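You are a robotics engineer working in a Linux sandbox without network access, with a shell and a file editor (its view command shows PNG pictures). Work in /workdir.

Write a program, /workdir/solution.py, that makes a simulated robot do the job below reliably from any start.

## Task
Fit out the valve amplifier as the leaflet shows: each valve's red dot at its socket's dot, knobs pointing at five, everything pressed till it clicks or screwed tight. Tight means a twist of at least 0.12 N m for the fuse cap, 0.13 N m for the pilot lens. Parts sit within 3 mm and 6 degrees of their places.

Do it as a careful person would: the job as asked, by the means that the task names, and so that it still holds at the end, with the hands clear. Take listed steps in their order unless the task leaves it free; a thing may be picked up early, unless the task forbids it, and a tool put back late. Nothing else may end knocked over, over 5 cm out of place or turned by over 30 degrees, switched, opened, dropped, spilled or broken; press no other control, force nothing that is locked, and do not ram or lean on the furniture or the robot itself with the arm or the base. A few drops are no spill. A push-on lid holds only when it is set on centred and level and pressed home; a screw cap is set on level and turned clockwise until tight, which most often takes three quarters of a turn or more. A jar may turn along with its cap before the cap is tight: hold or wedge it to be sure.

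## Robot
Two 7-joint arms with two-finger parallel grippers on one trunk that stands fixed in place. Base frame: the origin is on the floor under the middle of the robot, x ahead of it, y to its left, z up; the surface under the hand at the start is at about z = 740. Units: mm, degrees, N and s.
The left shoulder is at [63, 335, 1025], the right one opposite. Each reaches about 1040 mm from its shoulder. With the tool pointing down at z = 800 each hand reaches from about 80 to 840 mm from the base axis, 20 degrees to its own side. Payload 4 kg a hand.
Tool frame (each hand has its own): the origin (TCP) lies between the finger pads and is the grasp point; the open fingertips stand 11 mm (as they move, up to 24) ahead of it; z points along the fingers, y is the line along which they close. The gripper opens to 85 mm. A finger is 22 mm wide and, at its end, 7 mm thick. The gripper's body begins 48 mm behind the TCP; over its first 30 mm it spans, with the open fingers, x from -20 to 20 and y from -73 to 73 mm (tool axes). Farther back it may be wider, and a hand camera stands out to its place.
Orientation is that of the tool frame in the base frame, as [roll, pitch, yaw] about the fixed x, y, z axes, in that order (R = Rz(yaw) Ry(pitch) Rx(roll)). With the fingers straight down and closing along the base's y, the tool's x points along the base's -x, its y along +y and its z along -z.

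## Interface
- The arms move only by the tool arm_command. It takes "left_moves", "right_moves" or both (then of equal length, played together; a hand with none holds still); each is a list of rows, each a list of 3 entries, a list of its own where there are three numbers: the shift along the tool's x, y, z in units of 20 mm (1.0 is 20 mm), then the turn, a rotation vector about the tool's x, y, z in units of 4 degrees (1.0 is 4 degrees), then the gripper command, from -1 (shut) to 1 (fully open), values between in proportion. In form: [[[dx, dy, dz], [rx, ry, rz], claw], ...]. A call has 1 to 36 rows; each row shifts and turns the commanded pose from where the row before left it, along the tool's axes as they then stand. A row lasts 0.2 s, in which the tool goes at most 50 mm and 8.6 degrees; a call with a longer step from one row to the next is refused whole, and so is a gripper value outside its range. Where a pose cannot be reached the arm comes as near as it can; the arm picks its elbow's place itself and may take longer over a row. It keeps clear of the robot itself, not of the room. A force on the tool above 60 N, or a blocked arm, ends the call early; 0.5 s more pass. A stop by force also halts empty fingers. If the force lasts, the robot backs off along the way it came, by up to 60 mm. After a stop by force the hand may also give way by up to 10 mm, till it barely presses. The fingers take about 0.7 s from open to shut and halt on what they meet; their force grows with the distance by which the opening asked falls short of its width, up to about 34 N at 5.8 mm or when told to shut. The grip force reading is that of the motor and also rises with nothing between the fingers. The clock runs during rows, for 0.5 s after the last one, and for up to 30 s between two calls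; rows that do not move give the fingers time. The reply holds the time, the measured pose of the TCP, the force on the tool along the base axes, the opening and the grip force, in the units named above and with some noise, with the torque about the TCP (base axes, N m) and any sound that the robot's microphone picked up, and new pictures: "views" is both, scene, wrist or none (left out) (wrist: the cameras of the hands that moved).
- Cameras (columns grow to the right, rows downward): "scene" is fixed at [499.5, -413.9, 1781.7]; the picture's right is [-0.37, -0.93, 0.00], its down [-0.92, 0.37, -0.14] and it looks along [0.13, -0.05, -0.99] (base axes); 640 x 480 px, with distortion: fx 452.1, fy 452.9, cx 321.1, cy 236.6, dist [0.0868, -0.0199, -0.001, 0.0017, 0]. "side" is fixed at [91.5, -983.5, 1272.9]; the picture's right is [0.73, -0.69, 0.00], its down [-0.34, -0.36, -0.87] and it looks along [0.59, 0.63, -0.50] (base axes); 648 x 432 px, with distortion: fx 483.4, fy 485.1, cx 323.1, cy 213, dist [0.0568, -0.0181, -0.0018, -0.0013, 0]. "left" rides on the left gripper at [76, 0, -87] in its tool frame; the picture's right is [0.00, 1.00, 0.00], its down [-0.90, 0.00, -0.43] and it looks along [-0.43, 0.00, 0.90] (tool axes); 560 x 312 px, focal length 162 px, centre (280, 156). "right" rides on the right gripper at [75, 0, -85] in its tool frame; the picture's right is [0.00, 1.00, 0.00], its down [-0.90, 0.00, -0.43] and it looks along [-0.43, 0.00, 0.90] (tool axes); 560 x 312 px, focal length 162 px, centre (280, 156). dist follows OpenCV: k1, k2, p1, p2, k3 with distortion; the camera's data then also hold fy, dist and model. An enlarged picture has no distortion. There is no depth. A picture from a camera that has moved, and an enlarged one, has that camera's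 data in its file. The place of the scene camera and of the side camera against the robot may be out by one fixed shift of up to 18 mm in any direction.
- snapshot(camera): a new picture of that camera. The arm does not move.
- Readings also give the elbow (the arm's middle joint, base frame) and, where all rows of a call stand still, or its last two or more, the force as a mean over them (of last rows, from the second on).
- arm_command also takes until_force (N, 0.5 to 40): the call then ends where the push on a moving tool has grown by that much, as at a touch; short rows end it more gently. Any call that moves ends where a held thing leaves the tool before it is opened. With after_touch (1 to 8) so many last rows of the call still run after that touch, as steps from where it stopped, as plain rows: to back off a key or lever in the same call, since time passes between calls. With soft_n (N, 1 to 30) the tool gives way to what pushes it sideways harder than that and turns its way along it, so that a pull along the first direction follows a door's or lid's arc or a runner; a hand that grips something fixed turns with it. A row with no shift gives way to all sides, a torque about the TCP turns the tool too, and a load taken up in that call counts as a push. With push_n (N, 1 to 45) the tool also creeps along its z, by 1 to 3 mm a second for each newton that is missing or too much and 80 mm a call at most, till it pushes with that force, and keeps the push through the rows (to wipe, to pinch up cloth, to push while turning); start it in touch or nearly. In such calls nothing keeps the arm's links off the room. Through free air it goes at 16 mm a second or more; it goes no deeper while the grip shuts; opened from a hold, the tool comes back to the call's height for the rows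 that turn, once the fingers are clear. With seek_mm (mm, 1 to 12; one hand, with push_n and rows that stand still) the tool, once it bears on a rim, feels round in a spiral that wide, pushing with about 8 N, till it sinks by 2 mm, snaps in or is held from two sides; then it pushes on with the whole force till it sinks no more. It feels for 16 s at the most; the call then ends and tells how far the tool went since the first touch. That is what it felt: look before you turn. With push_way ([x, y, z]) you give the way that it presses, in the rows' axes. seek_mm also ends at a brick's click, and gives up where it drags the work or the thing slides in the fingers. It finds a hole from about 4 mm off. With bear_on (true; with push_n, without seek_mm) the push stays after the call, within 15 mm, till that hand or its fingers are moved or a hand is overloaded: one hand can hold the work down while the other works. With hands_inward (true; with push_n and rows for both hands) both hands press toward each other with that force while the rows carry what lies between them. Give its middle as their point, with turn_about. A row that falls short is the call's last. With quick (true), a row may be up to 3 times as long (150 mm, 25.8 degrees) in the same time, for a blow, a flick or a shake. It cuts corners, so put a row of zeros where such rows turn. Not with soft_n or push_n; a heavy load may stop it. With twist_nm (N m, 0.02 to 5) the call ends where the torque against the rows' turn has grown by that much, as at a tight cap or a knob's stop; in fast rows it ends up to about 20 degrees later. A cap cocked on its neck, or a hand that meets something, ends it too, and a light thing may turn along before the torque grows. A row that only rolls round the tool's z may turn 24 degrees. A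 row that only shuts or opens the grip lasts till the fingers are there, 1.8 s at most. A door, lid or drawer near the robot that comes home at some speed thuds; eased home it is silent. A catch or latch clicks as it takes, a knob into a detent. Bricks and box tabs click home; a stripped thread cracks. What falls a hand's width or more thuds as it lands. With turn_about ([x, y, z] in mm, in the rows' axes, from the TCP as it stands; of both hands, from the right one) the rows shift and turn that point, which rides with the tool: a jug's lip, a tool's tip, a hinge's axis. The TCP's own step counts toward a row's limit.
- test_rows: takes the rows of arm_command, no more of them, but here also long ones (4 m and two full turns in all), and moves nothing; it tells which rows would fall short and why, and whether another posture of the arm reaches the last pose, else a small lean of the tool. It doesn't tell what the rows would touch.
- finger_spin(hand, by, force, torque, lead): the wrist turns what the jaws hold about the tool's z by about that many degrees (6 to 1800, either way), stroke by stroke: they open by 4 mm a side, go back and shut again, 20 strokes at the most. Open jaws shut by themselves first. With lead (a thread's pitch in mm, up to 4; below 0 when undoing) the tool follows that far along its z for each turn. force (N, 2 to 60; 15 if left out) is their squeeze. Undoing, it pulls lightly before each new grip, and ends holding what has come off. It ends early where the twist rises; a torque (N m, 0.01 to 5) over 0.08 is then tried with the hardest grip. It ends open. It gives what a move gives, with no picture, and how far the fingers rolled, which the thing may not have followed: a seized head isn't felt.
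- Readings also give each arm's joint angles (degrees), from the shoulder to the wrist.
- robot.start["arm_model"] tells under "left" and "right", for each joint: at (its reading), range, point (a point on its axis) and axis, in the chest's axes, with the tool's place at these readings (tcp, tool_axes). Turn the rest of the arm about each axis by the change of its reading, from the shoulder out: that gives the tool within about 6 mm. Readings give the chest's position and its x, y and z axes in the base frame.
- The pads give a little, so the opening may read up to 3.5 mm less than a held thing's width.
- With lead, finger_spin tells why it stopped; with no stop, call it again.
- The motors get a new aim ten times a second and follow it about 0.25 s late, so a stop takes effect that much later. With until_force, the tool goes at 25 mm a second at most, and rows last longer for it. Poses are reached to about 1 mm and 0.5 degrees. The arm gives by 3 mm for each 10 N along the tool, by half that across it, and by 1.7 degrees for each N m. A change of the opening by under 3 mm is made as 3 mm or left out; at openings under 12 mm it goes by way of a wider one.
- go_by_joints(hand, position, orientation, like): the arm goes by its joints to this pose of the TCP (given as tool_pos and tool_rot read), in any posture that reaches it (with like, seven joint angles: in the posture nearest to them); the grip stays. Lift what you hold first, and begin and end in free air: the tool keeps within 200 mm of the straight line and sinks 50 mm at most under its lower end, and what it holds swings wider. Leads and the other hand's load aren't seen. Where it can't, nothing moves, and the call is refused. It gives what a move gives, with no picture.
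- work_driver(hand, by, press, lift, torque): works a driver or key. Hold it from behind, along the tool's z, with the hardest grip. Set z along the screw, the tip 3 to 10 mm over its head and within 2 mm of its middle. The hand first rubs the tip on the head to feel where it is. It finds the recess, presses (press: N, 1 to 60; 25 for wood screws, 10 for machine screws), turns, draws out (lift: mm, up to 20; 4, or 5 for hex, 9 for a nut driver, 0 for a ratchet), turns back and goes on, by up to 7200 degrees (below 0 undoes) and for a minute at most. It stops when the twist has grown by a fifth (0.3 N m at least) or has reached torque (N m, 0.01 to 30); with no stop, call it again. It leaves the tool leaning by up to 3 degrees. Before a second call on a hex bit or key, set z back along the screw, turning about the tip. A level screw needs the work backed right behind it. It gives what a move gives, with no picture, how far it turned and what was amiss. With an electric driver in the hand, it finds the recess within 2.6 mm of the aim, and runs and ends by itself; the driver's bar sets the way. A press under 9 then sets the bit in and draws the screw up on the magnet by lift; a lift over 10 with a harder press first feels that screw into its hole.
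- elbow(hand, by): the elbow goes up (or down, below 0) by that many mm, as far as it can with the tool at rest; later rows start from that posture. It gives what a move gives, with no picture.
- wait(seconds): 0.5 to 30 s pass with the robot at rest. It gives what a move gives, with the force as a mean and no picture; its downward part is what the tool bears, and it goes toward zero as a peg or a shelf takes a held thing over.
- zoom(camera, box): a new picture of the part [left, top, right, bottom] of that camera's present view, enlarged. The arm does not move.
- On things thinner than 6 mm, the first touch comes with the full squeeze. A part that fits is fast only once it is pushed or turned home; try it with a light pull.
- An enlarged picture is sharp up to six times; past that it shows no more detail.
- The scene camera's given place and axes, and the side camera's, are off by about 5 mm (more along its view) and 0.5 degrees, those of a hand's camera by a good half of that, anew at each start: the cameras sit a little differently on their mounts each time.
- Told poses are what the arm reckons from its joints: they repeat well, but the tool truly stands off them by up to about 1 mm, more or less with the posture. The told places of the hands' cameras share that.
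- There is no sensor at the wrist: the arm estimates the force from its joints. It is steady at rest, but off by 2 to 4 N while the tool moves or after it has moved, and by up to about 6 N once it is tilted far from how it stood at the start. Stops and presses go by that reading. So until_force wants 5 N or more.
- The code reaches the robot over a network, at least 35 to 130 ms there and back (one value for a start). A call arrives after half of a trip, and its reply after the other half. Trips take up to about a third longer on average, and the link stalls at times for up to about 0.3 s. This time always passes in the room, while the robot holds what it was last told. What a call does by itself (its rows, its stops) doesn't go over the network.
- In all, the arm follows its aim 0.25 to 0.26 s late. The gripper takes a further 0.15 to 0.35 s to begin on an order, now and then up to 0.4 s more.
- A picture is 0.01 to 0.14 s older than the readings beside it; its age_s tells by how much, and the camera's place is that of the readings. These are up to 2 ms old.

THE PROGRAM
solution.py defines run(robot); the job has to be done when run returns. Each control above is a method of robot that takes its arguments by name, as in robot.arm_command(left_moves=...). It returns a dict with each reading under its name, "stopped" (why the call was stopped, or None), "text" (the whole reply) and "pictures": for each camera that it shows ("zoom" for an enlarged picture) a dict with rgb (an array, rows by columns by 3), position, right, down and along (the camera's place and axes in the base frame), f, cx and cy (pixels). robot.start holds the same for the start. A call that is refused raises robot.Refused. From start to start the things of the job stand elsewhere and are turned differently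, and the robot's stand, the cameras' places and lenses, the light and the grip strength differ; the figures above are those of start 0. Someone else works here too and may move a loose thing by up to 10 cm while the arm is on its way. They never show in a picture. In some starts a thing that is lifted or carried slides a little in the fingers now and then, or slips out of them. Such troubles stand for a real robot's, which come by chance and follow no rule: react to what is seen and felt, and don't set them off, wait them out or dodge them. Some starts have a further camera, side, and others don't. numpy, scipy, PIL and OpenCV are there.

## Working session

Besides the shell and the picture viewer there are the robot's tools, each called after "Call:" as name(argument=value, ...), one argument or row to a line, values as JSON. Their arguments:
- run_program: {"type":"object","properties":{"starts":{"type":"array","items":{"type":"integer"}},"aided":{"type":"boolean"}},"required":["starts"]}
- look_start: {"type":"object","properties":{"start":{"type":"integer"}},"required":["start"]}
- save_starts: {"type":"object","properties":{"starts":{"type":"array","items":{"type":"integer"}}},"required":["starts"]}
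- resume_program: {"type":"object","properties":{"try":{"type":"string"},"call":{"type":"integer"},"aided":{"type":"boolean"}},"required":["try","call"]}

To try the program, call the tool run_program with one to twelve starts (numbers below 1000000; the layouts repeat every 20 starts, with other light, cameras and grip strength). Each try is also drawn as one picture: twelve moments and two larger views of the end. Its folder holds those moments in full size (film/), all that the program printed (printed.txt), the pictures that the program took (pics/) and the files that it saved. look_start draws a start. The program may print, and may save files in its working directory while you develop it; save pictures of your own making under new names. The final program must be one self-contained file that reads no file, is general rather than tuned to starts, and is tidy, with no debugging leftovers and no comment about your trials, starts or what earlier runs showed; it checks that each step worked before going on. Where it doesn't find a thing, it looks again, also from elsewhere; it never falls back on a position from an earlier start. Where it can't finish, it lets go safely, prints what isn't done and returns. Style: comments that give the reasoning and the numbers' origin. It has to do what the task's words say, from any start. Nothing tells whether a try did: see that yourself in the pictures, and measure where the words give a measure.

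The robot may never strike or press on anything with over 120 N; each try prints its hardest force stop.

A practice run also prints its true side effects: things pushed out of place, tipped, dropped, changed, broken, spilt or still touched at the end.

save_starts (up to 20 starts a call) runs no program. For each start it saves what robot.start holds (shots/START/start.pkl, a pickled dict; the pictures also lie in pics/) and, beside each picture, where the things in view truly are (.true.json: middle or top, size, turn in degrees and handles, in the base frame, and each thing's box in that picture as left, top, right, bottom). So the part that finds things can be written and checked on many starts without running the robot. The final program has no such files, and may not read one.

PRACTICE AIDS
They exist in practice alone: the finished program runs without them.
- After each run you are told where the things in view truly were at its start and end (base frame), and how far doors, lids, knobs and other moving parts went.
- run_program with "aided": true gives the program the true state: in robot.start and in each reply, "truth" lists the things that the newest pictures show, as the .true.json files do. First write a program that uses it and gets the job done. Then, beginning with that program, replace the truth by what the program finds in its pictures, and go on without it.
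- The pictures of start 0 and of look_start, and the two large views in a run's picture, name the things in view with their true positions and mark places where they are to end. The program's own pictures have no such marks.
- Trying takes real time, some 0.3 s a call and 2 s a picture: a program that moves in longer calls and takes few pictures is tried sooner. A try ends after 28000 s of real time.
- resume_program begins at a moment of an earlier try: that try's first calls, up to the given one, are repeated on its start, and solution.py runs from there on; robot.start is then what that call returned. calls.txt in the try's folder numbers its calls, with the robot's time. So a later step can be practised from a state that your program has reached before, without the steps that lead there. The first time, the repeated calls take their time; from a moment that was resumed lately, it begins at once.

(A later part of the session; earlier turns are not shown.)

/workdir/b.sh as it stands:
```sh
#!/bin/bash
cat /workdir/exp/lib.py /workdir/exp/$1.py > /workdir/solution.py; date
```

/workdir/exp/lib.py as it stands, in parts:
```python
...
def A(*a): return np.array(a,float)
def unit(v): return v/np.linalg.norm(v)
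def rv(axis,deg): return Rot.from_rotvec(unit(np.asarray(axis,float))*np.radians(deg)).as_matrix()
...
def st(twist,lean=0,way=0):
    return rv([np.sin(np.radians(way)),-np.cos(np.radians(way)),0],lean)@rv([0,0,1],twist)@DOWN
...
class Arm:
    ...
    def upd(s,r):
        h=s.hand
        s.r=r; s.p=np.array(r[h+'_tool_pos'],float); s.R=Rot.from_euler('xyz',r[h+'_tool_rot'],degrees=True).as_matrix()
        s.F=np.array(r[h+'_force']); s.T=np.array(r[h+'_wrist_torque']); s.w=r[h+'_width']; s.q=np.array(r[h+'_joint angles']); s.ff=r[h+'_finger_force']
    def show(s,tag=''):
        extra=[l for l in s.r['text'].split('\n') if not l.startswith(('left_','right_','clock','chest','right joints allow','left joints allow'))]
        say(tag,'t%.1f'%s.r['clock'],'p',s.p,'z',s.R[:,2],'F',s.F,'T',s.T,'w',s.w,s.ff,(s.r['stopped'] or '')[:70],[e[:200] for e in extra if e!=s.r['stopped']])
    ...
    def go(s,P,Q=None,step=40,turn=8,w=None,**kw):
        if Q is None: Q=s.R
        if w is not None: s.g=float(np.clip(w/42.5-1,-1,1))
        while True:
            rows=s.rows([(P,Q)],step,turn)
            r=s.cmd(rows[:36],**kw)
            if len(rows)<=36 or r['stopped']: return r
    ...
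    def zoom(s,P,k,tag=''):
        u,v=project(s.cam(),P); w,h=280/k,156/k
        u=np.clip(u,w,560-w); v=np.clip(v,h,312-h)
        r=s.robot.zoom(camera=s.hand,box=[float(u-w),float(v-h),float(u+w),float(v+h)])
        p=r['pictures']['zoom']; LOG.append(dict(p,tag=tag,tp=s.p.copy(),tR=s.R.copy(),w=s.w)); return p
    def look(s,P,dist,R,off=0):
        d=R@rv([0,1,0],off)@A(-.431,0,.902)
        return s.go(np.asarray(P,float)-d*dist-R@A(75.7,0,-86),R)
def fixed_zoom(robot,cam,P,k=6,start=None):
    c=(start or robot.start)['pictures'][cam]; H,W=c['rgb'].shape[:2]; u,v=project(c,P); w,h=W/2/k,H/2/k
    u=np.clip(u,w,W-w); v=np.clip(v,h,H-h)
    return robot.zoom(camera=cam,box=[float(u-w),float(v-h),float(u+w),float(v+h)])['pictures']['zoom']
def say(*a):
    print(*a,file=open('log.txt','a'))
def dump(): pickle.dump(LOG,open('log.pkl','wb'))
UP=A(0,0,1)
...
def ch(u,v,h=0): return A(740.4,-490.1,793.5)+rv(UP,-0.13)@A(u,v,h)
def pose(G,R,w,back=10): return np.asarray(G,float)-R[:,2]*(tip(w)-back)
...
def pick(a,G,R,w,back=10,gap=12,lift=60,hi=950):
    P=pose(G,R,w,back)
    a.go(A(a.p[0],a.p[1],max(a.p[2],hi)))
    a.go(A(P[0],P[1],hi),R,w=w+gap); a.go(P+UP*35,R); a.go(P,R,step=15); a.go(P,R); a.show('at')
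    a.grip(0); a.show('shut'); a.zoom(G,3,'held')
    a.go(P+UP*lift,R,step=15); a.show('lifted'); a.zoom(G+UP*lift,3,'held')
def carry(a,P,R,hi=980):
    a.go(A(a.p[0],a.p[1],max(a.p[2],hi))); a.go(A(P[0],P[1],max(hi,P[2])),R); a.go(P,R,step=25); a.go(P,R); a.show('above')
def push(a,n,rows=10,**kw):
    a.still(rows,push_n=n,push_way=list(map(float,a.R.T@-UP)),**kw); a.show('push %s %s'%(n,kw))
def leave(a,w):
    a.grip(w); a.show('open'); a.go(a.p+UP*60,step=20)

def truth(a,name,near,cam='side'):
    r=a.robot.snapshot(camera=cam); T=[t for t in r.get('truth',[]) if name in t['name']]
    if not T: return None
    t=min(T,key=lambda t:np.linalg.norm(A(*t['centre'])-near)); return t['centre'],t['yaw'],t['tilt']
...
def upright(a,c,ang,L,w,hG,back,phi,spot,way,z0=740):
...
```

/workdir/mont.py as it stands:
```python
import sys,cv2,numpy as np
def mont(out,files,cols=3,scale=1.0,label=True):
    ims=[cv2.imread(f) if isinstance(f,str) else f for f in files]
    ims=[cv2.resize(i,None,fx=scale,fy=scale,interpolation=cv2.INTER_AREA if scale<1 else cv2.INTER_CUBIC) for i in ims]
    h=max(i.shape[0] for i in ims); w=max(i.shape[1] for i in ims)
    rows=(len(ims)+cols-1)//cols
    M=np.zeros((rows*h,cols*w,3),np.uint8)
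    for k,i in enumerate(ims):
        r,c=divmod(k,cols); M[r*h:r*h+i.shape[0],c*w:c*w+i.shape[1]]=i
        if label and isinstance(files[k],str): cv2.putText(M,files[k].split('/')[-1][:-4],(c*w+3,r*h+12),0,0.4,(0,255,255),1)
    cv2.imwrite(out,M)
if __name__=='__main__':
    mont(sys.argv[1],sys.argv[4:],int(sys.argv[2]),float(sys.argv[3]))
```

View /workdir/v/a.png

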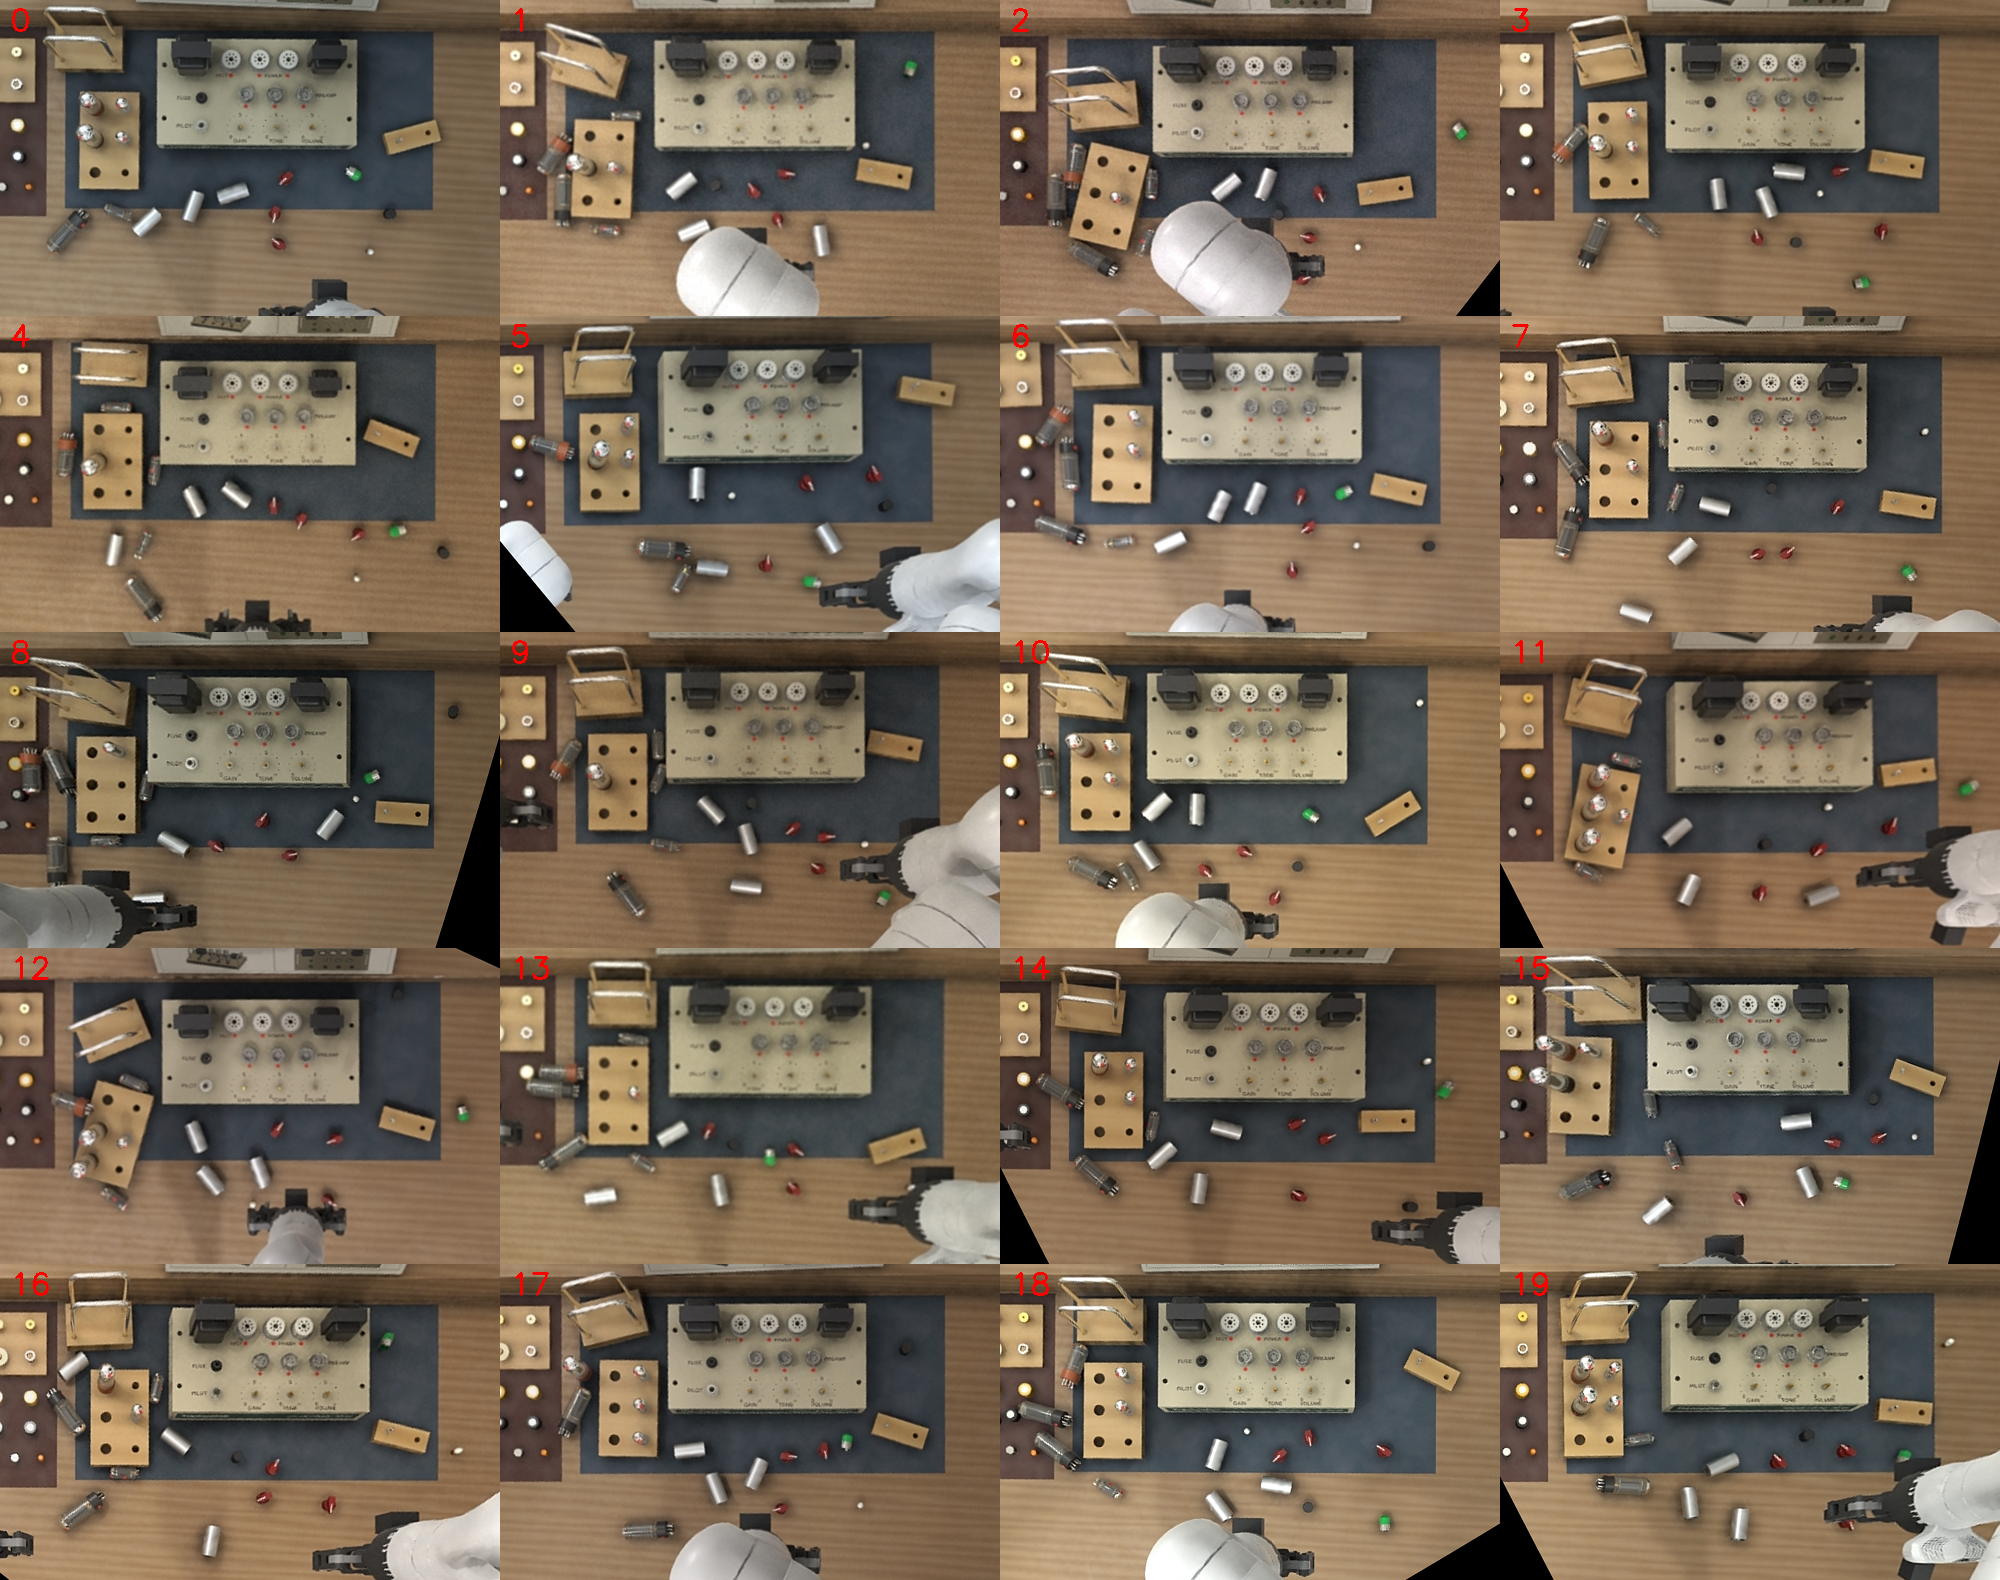

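```bash
cd /workdir && python3 - <<'E'
import json,glob
for i in range(20):
    T={}
    for f in glob.glob(f'shots/{i}/pics/*.true.json'):
        d=json.load(open(f))
        L=d if isinstance(d,list) else d.get('things',d)
        for t in L: T[(t['name'],tuple(t['centre']))]=t
    if i==0: print(list(T.values())[0], [t for t in T.values() if 'rail' in t['name']])
    print(i,[(t['centre'],t['yaw'],t['tilt']) for t in T.values() if 'rail' in t['name']])
E
cat runs/011_start0/log.txt | cut -c1-220 | tail -30
```

```text
{'name': 'glass fuse', 'centre': [659.0, -757.0, 760.0], 'size': [6.0, 6.0, 32.0], 'yaw': -74.0, 'tilt': 0, 'foot_top_z': [744.0, 776.0]} [{'name': 'guard rail', 'centre': [805.0, -179.0, 814.0], 'size': [8.0, 105.0, 140.0], 'yaw': 0.0, 'tilt': 0, 'foot_top_z': [744.0, 884.0], 'box': [219, 196, 241, 228]}, {'name': 'guard rail', 'centre': [853.0, -179.0, 814.0], 'size': [8.0, 105.0, 140.0], 'yaw': 0.0, 'tilt': 0, 'foot_top_z': [744.0, 884.0], 'box': [214, 207, 242, 241]}]
0 [([805.0, -179.0, 814.0], 0.0, 0), ([853.0, -179.0, 814.0], 0.0, 0)]
1 [([774.0, -175.0, 814.0], -16.0, 0), ([820.0, -189.0, 814.0], -16.0, 0)]
2 [([713.0, -210.0, 814.0], 5.0, 0), ([761.0, -206.0, 814.0], 5.0, 0)]
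3 [([794.0, -207.0, 814.0], 11.0, 0), ([841.0, -198.0, 814.0], 11.0, 0)]
4 [([805.0, -217.0, 814.0], -2.0, 0), ([853.0, -219.0, 814.0], -2.0, 0)]
5 [([788.0, -195.0, 814.0], 1.0, 0), ([836.0, -194.0, 814.0], 1.0, 0)]
6 [([804.0, -198.0, 814.0], 2.0, 0), ([852.0, -196.0, 814.0], 2.0, 0)]
7 [([788.0, -178.0, 814.0], 7.0, 0), ([836.0, -172.0, 814.0], 7.0, 0)]
8 [([779.0, -192.0, 814.0], -7.0, 0), ([827.0, -199.0, 814.0], -7.0, 0)]
9 [([788.0, -200.0, 814.0], 3.0, 0), ([836.0, -197.0, 814.0], 3.0, 0)]
10 [([782.0, -196.0, 814.0], -6.0, 0), ([830.0, -201.0, 814.0], -6.0, 0)]
11 [([781.0, -177.0, 814.0], -13.0, 0), ([828.0, -187.0, 814.0], -13.0, 0)]
12 [([756.0, -219.0, 814.0], 22.0, 0), ([800.0, -201.0, 814.0], 22.0, 0)]
13 [([792.0, -222.0, 814.0], 0.0, 0), ([840.0, -223.0, 814.0], 0.0, 0)]
14 [([793.0, -168.0, 814.0], -7.0, 0), ([840.0, -174.0, 814.0], -7.0, 0)]
15 [([796.0, -223.0, 814.0], 2.0, 0), ([844.0, -221.0, 814.0], 2.0, 0)]
16 [([797.0, -176.0, 814.0], 2.0, 0), ([845.0, -174.0, 814.0], 2.0, 0)]
17 [([798.0, -203.0, 814.0], 14.0, 0), ([845.0, -191.0, 814.0], 14.0, 0)]
18 [([791.0, -210.0, 814.0], 0.0, 0), ([839.0, -210.0, 814.0], 0.0, 0)]
19 [([791.0, -180.0, 814.0], 2.0, 0), ([839.0, -178.0, 814.0], 2.0, 0)]
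turn 276 t133.1 p [ 728.1 -389.7  828.9] z [ 0.    0.01 -1.  ] F [0.2 2.2 5.6] T [-0.47 -0.2   0.01] w 19.2 34.0  []
turn 288 t134.5 p [ 728.2 -389.8  828.8] z [ 0.    0.01 -1.  ] F [0.5 2.  3.8] T [-0.58 -0.21  0.02] w 19.2 33.6  []
turn 300 t135.9 p [ 728.2 -389.9  828.7] z [ 0.    0.01 -1.  ] F [0.7 2.4 4.6] T [-0.69 -0.03 -0.02] w 19.2 33.7  []
turn 312 t137.3 p [ 728.5 -390.   828.6] z [-0.    0.01 -1.  ] F [0.8 1.7 4.4] T [-0.72 -0.1  -0.06] w 19.2 33.4  []
turn 324 t138.8 p [ 728.4 -390.3  828.7] z [ 0.    0.02 -1.  ] F [0.6 1.8 4.7] T [-0.52 -0.24 -0.01] w 19.2 34.1  []
turn 336 t140.2 p [ 728.5 -390.3  828.7] z [ 0.    0.01 -1.  ] F [1.1 2.5 5.1] T [-0.52 -0.06 -0.01] w 19.2 33.8  []
open t142.0 p [ 728.4 -390.3  828.6] z [ 0.    0.01 -1.  ] F [-1.   2.   0.7] T [-0.49 -0.16 -0.01] w 29.6 0.1  []
at t156.4 p [ 593.3 -683.5  768.5] z [ 0.17  0.29 -0.94] F [1.5 0.7 0.3] T [-0.43 -0.04 -0.11] w 32.5 0.0  []
shut t157.6 p [ 593.3 -683.4  768.3] z [ 0.17  0.29 -0.94] F [1.5 0.7 0.3] T [-0.43 -0.03 -0.11] w 20.7 34.3  []
lifted t159.4 p [ 593.9 -683.1  829.2] z [ 0.16  0.3  -0.94] F [ 0.9  0.6 -0.8] T [-0.32 -0.15 -0.01] w 20.7 34.0  []
q [-32.2  61.8  29.1  51.7 -44.7  81.8 -59.1]
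above t166.2 p [ 522.8 -791.   776. ] z [-0.17 -0.93 -0.34] F [1.4 0.  0.5] T [-0.36  0.15  0.07] w 20.7 34.0  []
q [ 15.5  94.7  72.6  82.9 -11.8  30.  -91.3] [465.9, -228.0, 983.9]
touch t169.5 p [ 522.6 -790.7  764.1] z [-0.17 -0.93 -0.34] F [2.6 0.1 1.8] T [-0.39  0.08  0.03] w 20.7 33.8 stopped in row 12 (right hand): the force on the tool changed by as mu []
[-0.75  0.32  0.09]
[-31.2  46.4  13.9  54.4  -9.9  80.1  32.7]
--- lens
at t182.6 p [ 519.8 -809.9  775.3] z [-0. -0. -1.] F [-0.1  1.5 -0.2] T [-0.33 -0.02  0.07] w 30.8 0.1  []
shut t183.8 p [ 519.9 -809.9  775.6] z [-0. -0. -1.] F [0.3 1.3 1.2] T [-0.29  0.02  0.1 ] w 18.4 34.1  []
lifted t185.6 p [ 520.5 -810.2  835.6] z [-0. -0. -1.] F [-0.1  1.7 -0.6] T [-0.49  0.04  0.  ] w 18.4 33.8  []
above t193.6 p [ 678.4 -389.6  857.5] z [-0. -0. -1.] F [ 0.8  0.3 -0.5] T [-0.19  0.05  0.12] w 18.4 33.8  []
touch t197.0 p [ 679.2 -389.9  838.7] z [-0. -0. -1.] F [0.4 1.9 0.4] T [-0.56 -0.03  0.08] w 18.4 33.8 stopped in row 13 (right hand): the force on the tool changed by as mu []
push 5 {'soft_n': 2} t198.9 p [ 679.3 -389.9  838.7] z [-0. -0. -1.] F [-1.1  2.   4.5] T [-0.55  0.05  0.08] w 18.4 34.0  []
None
spin t247.7 p [ 677.4 -389.9  832.3] z [ 0.  0. -1.] F [0.6 0.7 0.7] T [-0.47 -0.11  0.03] w 28.3 0.1  ['fingers rolled: 720.0', 'strokes: 5']
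[  11.6   57.1   40.1   63.6  -35.1   70.5 -154.4]
spin t270.4 p [ 678.1 -390.5  832.1] z [ 0.    0.01 -1.  ] F [ 0.1  1.9 -0.5] T [-0.67  0.03  0.07] w 28.9 0.1 the twist at the wrist rose to the torque asked for ['fingers rolled: 73.0', 'strokes: 3', 'stopped: the twis
[  2.   53.7  17.7  62.7 -15.9  65.8 -63.9]
spin t281.8 p [ 678.1 -390.5  832.1] z [-0.    0.01 -1.  ] F [ 0.4  0.9 -0.7] T [-0.39  0.01  0.05] w 28.9 0.1 the twist at the wrist rose to the torque asked for ['fingers rolled: 2.0', 'strokes: 2', 'stopped: the twist
[  2.3  53.8  18.3  62.5 -16.4  66.1 -66.4]
```

```bash
cd /workdir && cat > exp/e9.py <<'E'
def railR(lean,way,b):
    z=A(np.sin(np.radians(lean))*np.cos(np.radians(way)),np.sin(np.radians(lean))*np.sin(np.radians(way)),-np.cos(np.radians(lean)))
    y=unit(np.cross(z,b)); return np.stack([np.cross(y,z),y,z],1)
def rail(a,c,v,lean,way):
    say('--- rail')
    R0=railR(lean,way,A(0,1,0)); G=A(*c,880)
    pick(a,G,R0,8,back=10,gap=18,lift=70,hi=1000); say(a.q); a.zoom(G-UP*60,2,'rail'); say(truth(a,'rail',G+UP*0))
    R1=rv(UP,-90)@R0; G=ch(0,v,136)
    carry(a,pose(G+UP*8,R1,8,10),R1,hi=1010); say(a.q); a.zoom(ch(0,v,0),2,'above'); a.zoom(ch(48,v,0),6,'above'); a.zoom(ch(-48,v,0),6,'above'); say(truth(a,'rail',G))
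    fixed_zoom(a.robot,'side',ch(0,v,50),3)
    a.go(a.p-UP*35,R1,step=2,until_force=6); a.show('touch'); say(pose(G,R1,8,10),truth(a,'rail',G))
    for n in (8,15,22,30): push(a,n,6,soft_n=2); say(truth(a,'rail',G))
    a.zoom(ch(0,v,0),2,'in'); leave(a,30); say(truth(a,'rail',G)); fixed_zoom(a.robot,'side',ch(0,v,50),3)
def run(robot):
    a=Arm(robot); a.go(A(550,-400,1030),st(170))
    # look at the cans from both ends
    for t in (163,343):
        a.look(A(535,-373,754),200,st(t,0,0)); a.zoom(A(535,-373,754),3,'can')
    a.go(A(550,-400,1000),st(170))
    upright(a,(522,-233,750.5),70,56,21,40,7,15,(430,-480),-100)
    say(truth(a,'preamp',A(430,-480,770)))
    a.go(A(500,-450,950),st(170))
    upright(a,(535,-373,754.5),-17,56,29,40,7,15,(430,-600),-100)
    say(truth(a,'can',A(430,-600,770)))
    a.go(A(500,-550,950),st(170)); a.look(A(430,-600,790),200,st(170)); a.zoom(A(430,-600,790),3,'can up'); a.zoom(A(430,-480,790),3,'pre up')
    a.go(A(600,-350,1020),st(200))
    rail(a,(805,-179),-167,25,37)
    rail(a,(853,-179),167,27,30)
    a.go(A(550,-400,1050),st(170)); say(a.q)
    r=robot.go_by_joints(hand='right',position=[500,-600,1000],orientation=[180,0,0],like=[-20,30,0,80,0,70,0]); a.upd(r); a.show('gbj'); say(a.q)
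    dump()
E
./b.sh e9
```

```text
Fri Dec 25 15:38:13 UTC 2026
```

Call:
run_program(
  starts=[0],
  aided=true,
)

```text
start 0: the program ran to its end; ended at 155 s after 128 calls; force stops 1, the hardest at 75 N; side effects: none; picture: runs/012_start0/film.png
truly, at the start (base frame, mm): glass fuse middle [659.0, -757.0, 760.0], turned -74.0 degrees; pilot bulb middle [451.0, -705.0, 752.0], turned -8.0 degrees; guard rail middle [805.0, -179.0, 814.0], turned 0.0 degrees; guard rail middle [853.0, -179.0, 814.0], turned 0.0 degrees; rectifier valve middle [717.0, -192.0, 791.0], turned -65.0 degrees; power valve middle [657.0, -192.0, 798.0], turned -130.0 degrees; power valve middle [488.0, -140.0, 756.0], turned 52.0 degrees; preamp valve middle [717.0, -248.0, 782.0], turned -120.0 degrees; shield can middle [535.0, -373.0, 754.0], turned -19.0 degrees; preamp valve middle [657.0, -248.0, 782.0], turned -45.0 degrees; shield can middle [504.0, -288.0, 754.0], turned 133.0 degrees; preamp valve middle [522.0, -233.0, 750.0], turned 163.0 degrees; shield can middle [559.0, -447.0, 754.0], turned 109.0 degrees; pointer knob middle [519.0, -527.0, 750.0], turned 77.0 degrees; pointer knob middle [586.0, -546.0, 750.0], turned 45.0 degrees; pointer knob middle [466.0, -533.0, 750.0], turned -35.0 degrees
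truly, at the end (base frame, mm): glass fuse middle [659.0, -757.0, 760.0], turned -75.0 degrees; pilot bulb middle [451.0, -705.0, 752.0], turned -8.0 degrees; guard rail middle [738.0, -718.0, 774.0], turned -90.0 degrees; guard rail middle [736.0, -388.0, 825.0], turned -172.0 degrees; rectifier valve middle [717.0, -192.0, 791.0], turned -65.0 degrees; power valve middle [657.0, -192.0, 798.0], turned -130.0 degrees; power valve middle [488.0, -140.0, 756.0], turned 52.0 degrees; preamp valve middle [717.0, -248.0, 782.0], turned -120.0 degrees; shield can middle [430.0, -606.0, 768.0], turned 82.0 degrees; preamp valve middle [657.0, -248.0, 782.0], turned -45.0 degrees; shield can middle [504.0, -288.0, 754.0], turned 133.0 degrees; preamp valve middle [377.0, -470.0, 750.0], turned 23.0 degrees; shield can middle [559.0, -447.0, 754.0], turned 109.0 degrees; pointer knob middle [519.0, -527.0, 750.0], turned 77.0 degrees; pointer knob middle [586.0, -546.0, 750.0], turned 45.0 degrees; pointer knob middle [466.0, -533.0, 750.0], turned -35.0 degrees
```

```bash
cd /workdir && cat runs/012_start0/log.txt | cut -c1-230; python3 mont.py v/a.png 4 0.85 $(ls runs/012_start0/pics/*zoom.png | head -28)
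```

```text
at t24.8 p [ 528.  -217.4  767.9] z [-0.09 -0.24 -0.97] F [-0.6  0.8  0.6] T [-0.26 -0.17  0.32] w 34.8 0.0  []
shut t26.2 p [ 528.1 -217.3  768. ] z [-0.09 -0.24 -0.97] F [1.4 0.9 0.9] T [-0.27  0.05  0.22] w 20.3 33.9  []
lifted t27.9 p [ 527.9 -217.7  827.6] z [-0.09 -0.25 -0.97] F [-0.7  1.1 -0.4] T [-0.41 -0.09  0.09] w 20.3 33.7  []
q [ 13.9  44.5 -11.6  86.3  21.8  62.4  34.8]
above t36.8 p [ 433.2 -463.8  796.2] z [-0.17 -0.95 -0.26] F [2.2 0.5 1.1] T [-0.36 -0.16  0.13] w 20.3 34.1  []
q [  48.2   77.2   42.7  101.    22.9   56.8 -138.1] [339.0, -27.9, 1114.2]
touch t39.8 p [ 432.9 -464.1  785.6] z [-0.17 -0.95 -0.26] F [ 2.3 -0.5  2.3] T [-0.28 -0.11 -0.02] w 20.3 34.2 stopped in row 10 (right hand): the force on the tool changed by as mu []
[-0.02 -0.68  1.09]
([430.0, -481.0, 768.0], -79.0, 0)
at t52.9 p [ 551.2 -378.   771.3] z [-0.25  0.08 -0.97] F [1.7 0.8 0.8] T [-0.56  0.06 -0.02] w 44.5 0.0  []
shut t54.8 p [ 551.1 -377.8  770.4] z [-0.25  0.08 -0.97] F [0.6 1.1 1.2] T [-0.59 -0.12  0.06] w 28.3 34.0  []
lifted t56.6 p [ 550.6 -378.3  831.3] z [-0.25  0.07 -0.97] F [ 1.3  1.7 -1.2] T [-0.34  0.14  0.11] w 28.3 34.1  []
q [-4.7 47.7  4.9 76.6 -6.1 70.8 -5.8]
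above t64.0 p [ 433.4 -590.8  811.7] z [-0.17 -0.93 -0.34] F [ 1.4 -0.4  0.3] T [-0.31  0.06  0.04] w 28.3 33.7 stopped in row 1 (right hand): the force on the tool passed its limit  ['stops so far: 1, the hardest at 75 N']
q [  39.6   78.5   56.3  109.6   19.1   33.6 -124.6] [384.0, -73.0, 1104.2]
touch t67.7 p [ 433.2 -590.6  791.3] z [-0.17 -0.95 -0.26] F [ 1.7 -0.6  1.1] T [-0.29  0.04  0.06] w 28.3 33.5  ['stops so far: 1, the hardest at 75 N']
[ 0.36 -6.71  6.92]
([430.0, -606.0, 768.0], 82.0, 0)
--- rail
at t87.4 p [ 800.  -182.8  892.9] z [ 0.34  0.26 -0.91] F [0.8 1.9 0.5] T [-0.55 -0.12 -0.05] w 26.0 0.1  ['stops so far: 1, the hardest at 75 N']
shut t88.7 p [ 799.9 -182.9  892.8] z [ 0.34  0.26 -0.91] F [0.3 1.7 0.5] T [-0.55 -0.11 -0.06] w 10.1 34.0  ['stops so far: 1, the hardest at 75 N']
lifted t90.4 p [ 799.7 -182.   964.3] z [ 0.34  0.25 -0.91] F [0.8 0.6 0. ] T [-0.35 -0.07  0.11] w 8.0 33.8  ['stops so far: 1, the hardest at 75 N']
[ -1.2  52.9 -21.2  46.2   5.9  60.4  82.1]
([827.0, -179.0, 889.0], 0.0, 20)
above t97.2 p [ 736.  -652.4  950.6] z [ 0.26 -0.33 -0.91] F [-1.2  1.4 -0.2] T [-0.5  -0.32  0.15] w 8.0 33.9  ['stops so far: 1, the hardest at 75 N']
[-17.3  50.9   7.9  49.9   7.8  58.3  20.5]
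([739.0, -679.0, 876.0], -90.0, 20)
touch t102.1 p [ 736.2 -652.   914.4] z [ 0.25 -0.34 -0.91] F [-0.5  1.4  0.1] T [-0.55 -0.03  0.02] w 8.0 34.4  ['stops so far: 1, the hardest at 75 N']
[ 736.3  -652.16  942.76] ([739.0, -679.0, 840.0], -90.0, 20)
push 8 {'soft_n': 2} t104.1 p [ 735.7 -652.1  896.8] z [ 0.25 -0.34 -0.91] F [0.2 1.1 0.4] T [-0.4  -0.01  0.12] w 8.0 34.0  ['stops so far: 1, the hardest at 75 N']
([739.0, -679.0, 822.0], -90.0, 20)
push 15 {'soft_n': 2} t106.1 p [ 737.2 -651.2  880.1] z [ 0.27 -0.34 -0.9 ] F [-2.5  3.5  8.8] T [-0.68 -0.13  0.16] w 8.0 33.5  ['stops so far: 1, the hardest at 75 N']
([741.0, -680.0, 806.0], -90.0, 21)
push 22 {'soft_n': 2} t108.1 p [ 735.9 -648.1  860.7] z [ 0.27 -0.35 -0.9 ] F [0.5 1.  5.8] T [-0.43  0.03  0.37] w 9.7 33.5  ['stops so far: 1, the hardest at 75 N']
([740.0, -693.0, 797.0], -90.0, 38)
push 30 {'soft_n': 2} t110.1 p [ 732.9 -648.3  821.6] z [ 0.26 -0.35 -0.9 ] F [-0.2  2.2  4.2] T [-0.56  0.   -0.04] w 10.8 33.8  ['stops so far: 1, the hardest at 75 N']
([736.0, -709.0, 778.0], -91.0, 59)
open t112.5 p [ 732.9 -648.5  823.4] z [ 0.26 -0.36 -0.9 ] F [-0.9 -0.3  3.4] T [-0.34 -0.16  0.1 ] w 30.8 0.0  ['stops so far: 1, the hardest at 75 N']
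([738.0, -718.0, 774.0], -90.0, 63)
--- rail
at t122.2 p [ 847.1 -182.6  893.6] z [ 0.39  0.22 -0.89] F [ 1.   1.5 -0.4] T [-0.58 -0.33 -0.21] w 26.4 0.0  ['stops so far: 1, the hardest at 75 N']
shut t123.4 p [ 847.8 -182.1  893.9] z [ 0.39  0.23 -0.89] F [ 0.5  1.3 -0.4] T [-0.53 -0.16 -0.18] w 10.4 33.7  ['stops so far: 1, the hardest at 75 N']
lifted t125.3 p [ 847.1 -181.9  963.6] z [ 0.4   0.22 -0.89] F [ 0.7  1.8 -1.6] T [-0.4  -0.16 -0.13] w 8.0 33.1  ['stops so far: 1, the hardest at 75 N']
[  1.9  58.7 -18.6  34.1   7.1  62.8  82.7]
([879.0, -180.0, 887.0], 0.0, 22)
above t132.4 p [ 737.5 -317.   950.4] z [ 0.23 -0.39 -0.89] F [ 1.4 -1.1  0.6] T [-0.7  -0.27  0.05] w 10.1 34.1  ['stops so far: 1, the hardest at 75 N']
[ 17.9  48.9  13.   55.6  17.   67.4 -12.6]
([755.0, -367.0, 886.0], -95.0, 44)
touch t137.4 p [ 736.6 -315.9  915.4] z [ 0.22 -0.38 -0.9 ] F [0.3 0.7 0.5] T [-0.67 -0.14 -0.05] w 10.8 33.1  ['stops so far: 1, the hardest at 75 N']
[ 737.46 -317.35  942.54] ([758.0, -374.0, 862.0], -105.0, 56)
push 8 {'soft_n': 2} t139.6 p [ 736.4 -316.1  903.3] z [ 0.23 -0.39 -0.89] F [-0.4  1.2  2.7] T [-0.64 -0.09  0.04] w 11.2 34.0  ['stops so far: 1, the hardest at 75 N']
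([761.0, -377.0, 855.0], -111.0, 61)
push 15 {'soft_n': 2} t141.5 p [ 737.2 -315.3  882.5] z [ 0.25 -0.39 -0.89] F [0.4 1.7 3.5] T [-0.51 -0.24  0.34] w 11.2 33.9  ['stops so far: 1, the hardest at 75 N']
([764.0, -380.0, 844.0], -124.0, 71)
push 22 {'soft_n': 2} t143.5 p [ 738.  -313.3  849.5] z [ 0.24 -0.38 -0.89] F [1.7 3.4 2.3] T [-0.39 -0.26  0.36] w 10.8 33.6  ['stops so far: 1, the hardest at 75 N']
([762.0, -382.0, 833.0], -162.0, 90)
push 30 {'soft_n': 2} t145.5 p [ 738.5 -315.9  834.4] z [ 0.22 -0.42 -0.88] F [-5.7  1.3 22.7] T [-1.18 -0.06 -0.01] w 8.4 33.5  ['stops so far: 1, the hardest at 75 N']
([740.0, -381.0, 849.0], 145.0, 119)
open t148.5 p [ 737.5 -315.4  834.8] z [ 0.21 -0.42 -0.88] F [-1.1  0.9 -0.1] T [-0.6  -0.1   0.09] w 30.0 0.0  ['stops so far: 1, the hardest at 75 N']
([736.0, -388.0, 825.0], -172.0, 90)
[-4.7 25.6  6.  72.7 -2.8 81.8  0.4]
gbj t154.7 p [ 500.3 -600.4  999.7] z [ 0. -0. -1.] F [ 0.2  2.4 -0.6] T [-0.42 -0.07  0.12] w 30.0 0.0  ['stops so far: 1, the hardest at 75 N']
[-42.8  31.8 -19.5  73.8  10.5  76.1  23.6]
```

View /workdir/v/a.png

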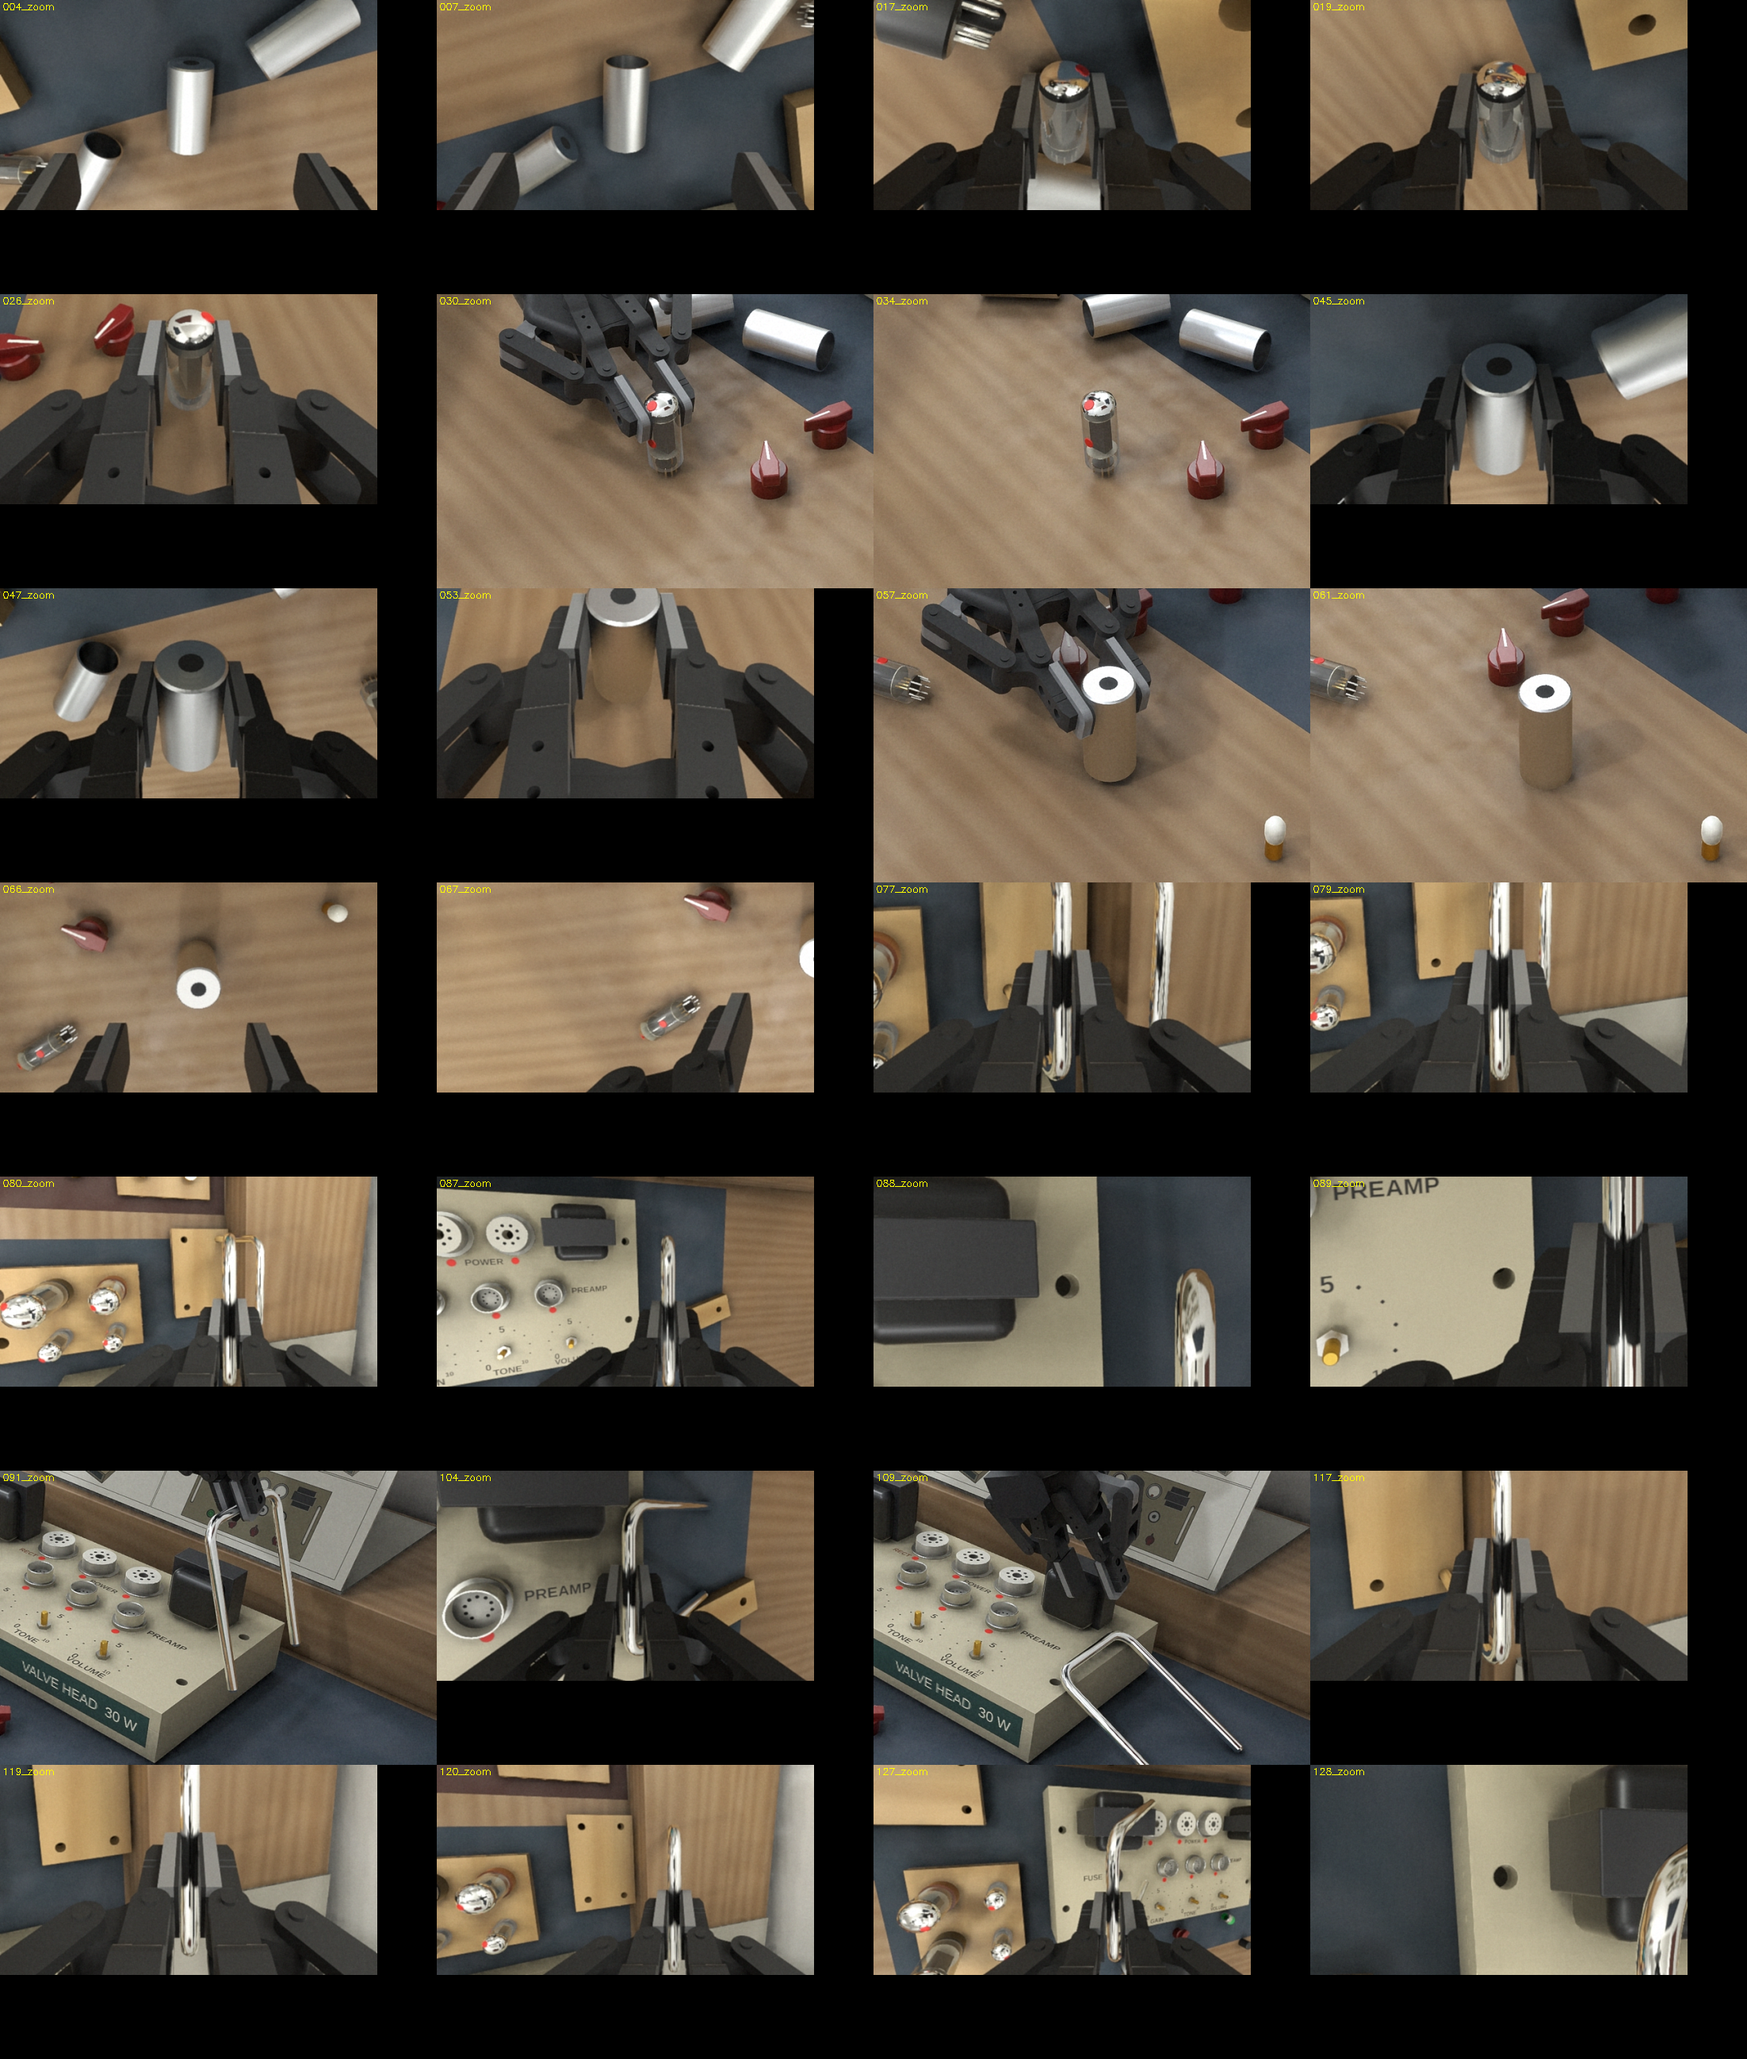

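```bash
cd /workdir
cat > exp/e10.py <<'E'
def railR(al,be,yaw=0):
    # bar along +y turned by yaw; al out of plane (+x), be in plane (+y)
    return rv(UP,yaw)@rv([0,1,0],-al)@st(270,be,90)
def rail(a,c,v,al,be=22):
    say('--- rail')
    R0=railR(al,be); G=A(*c,880)
    pick(a,G,R0,8,back=10,gap=18,lift=22,hi=985); say(a.q); say(truth(a,'rail',G+UP*0))
    fixed_zoom(a.robot,'side',G-UP*60,4)
    R=railR(0,be); a.go(pose(A(720,c[1],930),R,8,10),R,step=15); a.show('back'); say(truth(a,'rail',G+UP*0))
    R1=rv(UP,-90)@R; G=ch(0,v,136)
    a.go(A(600,-250,1060),R); a.go(A(620,G[1],1060),R1)
    carry(a,pose(G+UP*8,R1,8,10),R1,hi=1040); say(a.q); a.zoom(ch(0,v,0),2,'above'); a.zoom(ch(48,v,0),6,'above'); say(truth(a,'rail',G))
    fixed_zoom(a.robot,'side',ch(0,v,50),3)
    a.go(a.p-UP*35,R1,step=2,until_force=6); a.show('touch'); say(pose(G,R1,8,10),truth(a,'rail',G))
    for n in (8,15,22,30): push(a,n,6,soft_n=2); say(truth(a,'rail',G))
    a.zoom(ch(0,v,0),2,'in'); leave(a,30); say(truth(a,'rail',G)); fixed_zoom(a.robot,'side',ch(0,v,50),3)
def ins(a,name,top,L,w,dn,back,R0,R1,S,ns,depth,**kw):
    say('---',name)
    pick(a,A(*top)-UP*dn,R0,w,back=back,gap=12)
    G=S+UP*(L-dn); carry(a,pose(G+UP*3,R1,w,back),R1,hi=1000); a.zoom(S+UP*10,3,'above')
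    a.go(a.p-UP*depth,R1,step=2,until_force=6); a.show('touch')
    for n in ns: push(a,n,6,soft_n=2,**kw); say(truth(a,name,G))
def run(robot):
    a=Arm(robot); a.go(A(550,-400,1030),st(170))
    R1=st(200,17,0); ins(a,'rect',(717,-192,834),86,31,24,10,rv(UP,25)@R1,R1,ch(55,47,12.8),(30,),30); leave(a,42)
    R1=st(200,10,0); ins(a,'preamp',(717,-248,810),56,21,18,10,rv(UP,-30)@R1,R1,ch(-6,20,14.3),(25,),30); leave(a,32)
    a.go(A(550,-400,1000),st(170))
    upright(a,(535,-373,754.5),-17,56,29,40,7,15,(400,-620),-100)
    a.go(A(450,-550,950),st(170))
    c=truth(a,'can',A(400,-620,770))[0]
    R1=st(180,10,0); ins(a,'can',(c[0],c[1],796),56,29,14,10,R1,R1,ch(-6,20,58),(8,14,20,26,32),75); fixed_zoom(robot,'side',ch(-6,20,30)); leave(a,38); fixed_zoom(robot,'side',ch(-6,20,30))
    ins(a,'fuse',(659,-757,776),32,6,4,3,st(150,15,-30),st(180,15,0),ch(-12,100,8),(),35); leave(a,16)
    ins(a,'cap',(522.8,-744.2,760),20,19,6,6,st(150),st(180),ch(-12,100,20.5),(5,),25)
    for k in range(3):
        r=robot.finger_spin(hand='right',by=720,force=15,torque=0.2,lead=1); a.upd(r); a.show('spin'); say(a.q,a.R[:,0]); fixed_zoom(robot,'side',ch(-12,100,20),4)
    a.go(a.p+UP*100,w=30); fixed_zoom(robot,'side',ch(-12,100,20))
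    a.go(A(600,-350,1020),st(200))
    rail(a,(805,-179),-167,8)
    rail(a,(853,-179),167,15)
    a.go(A(550,-400,1050),st(170)); say(a.q)
    dump()
E
./b.sh e10
```

```text
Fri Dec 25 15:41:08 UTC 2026
```

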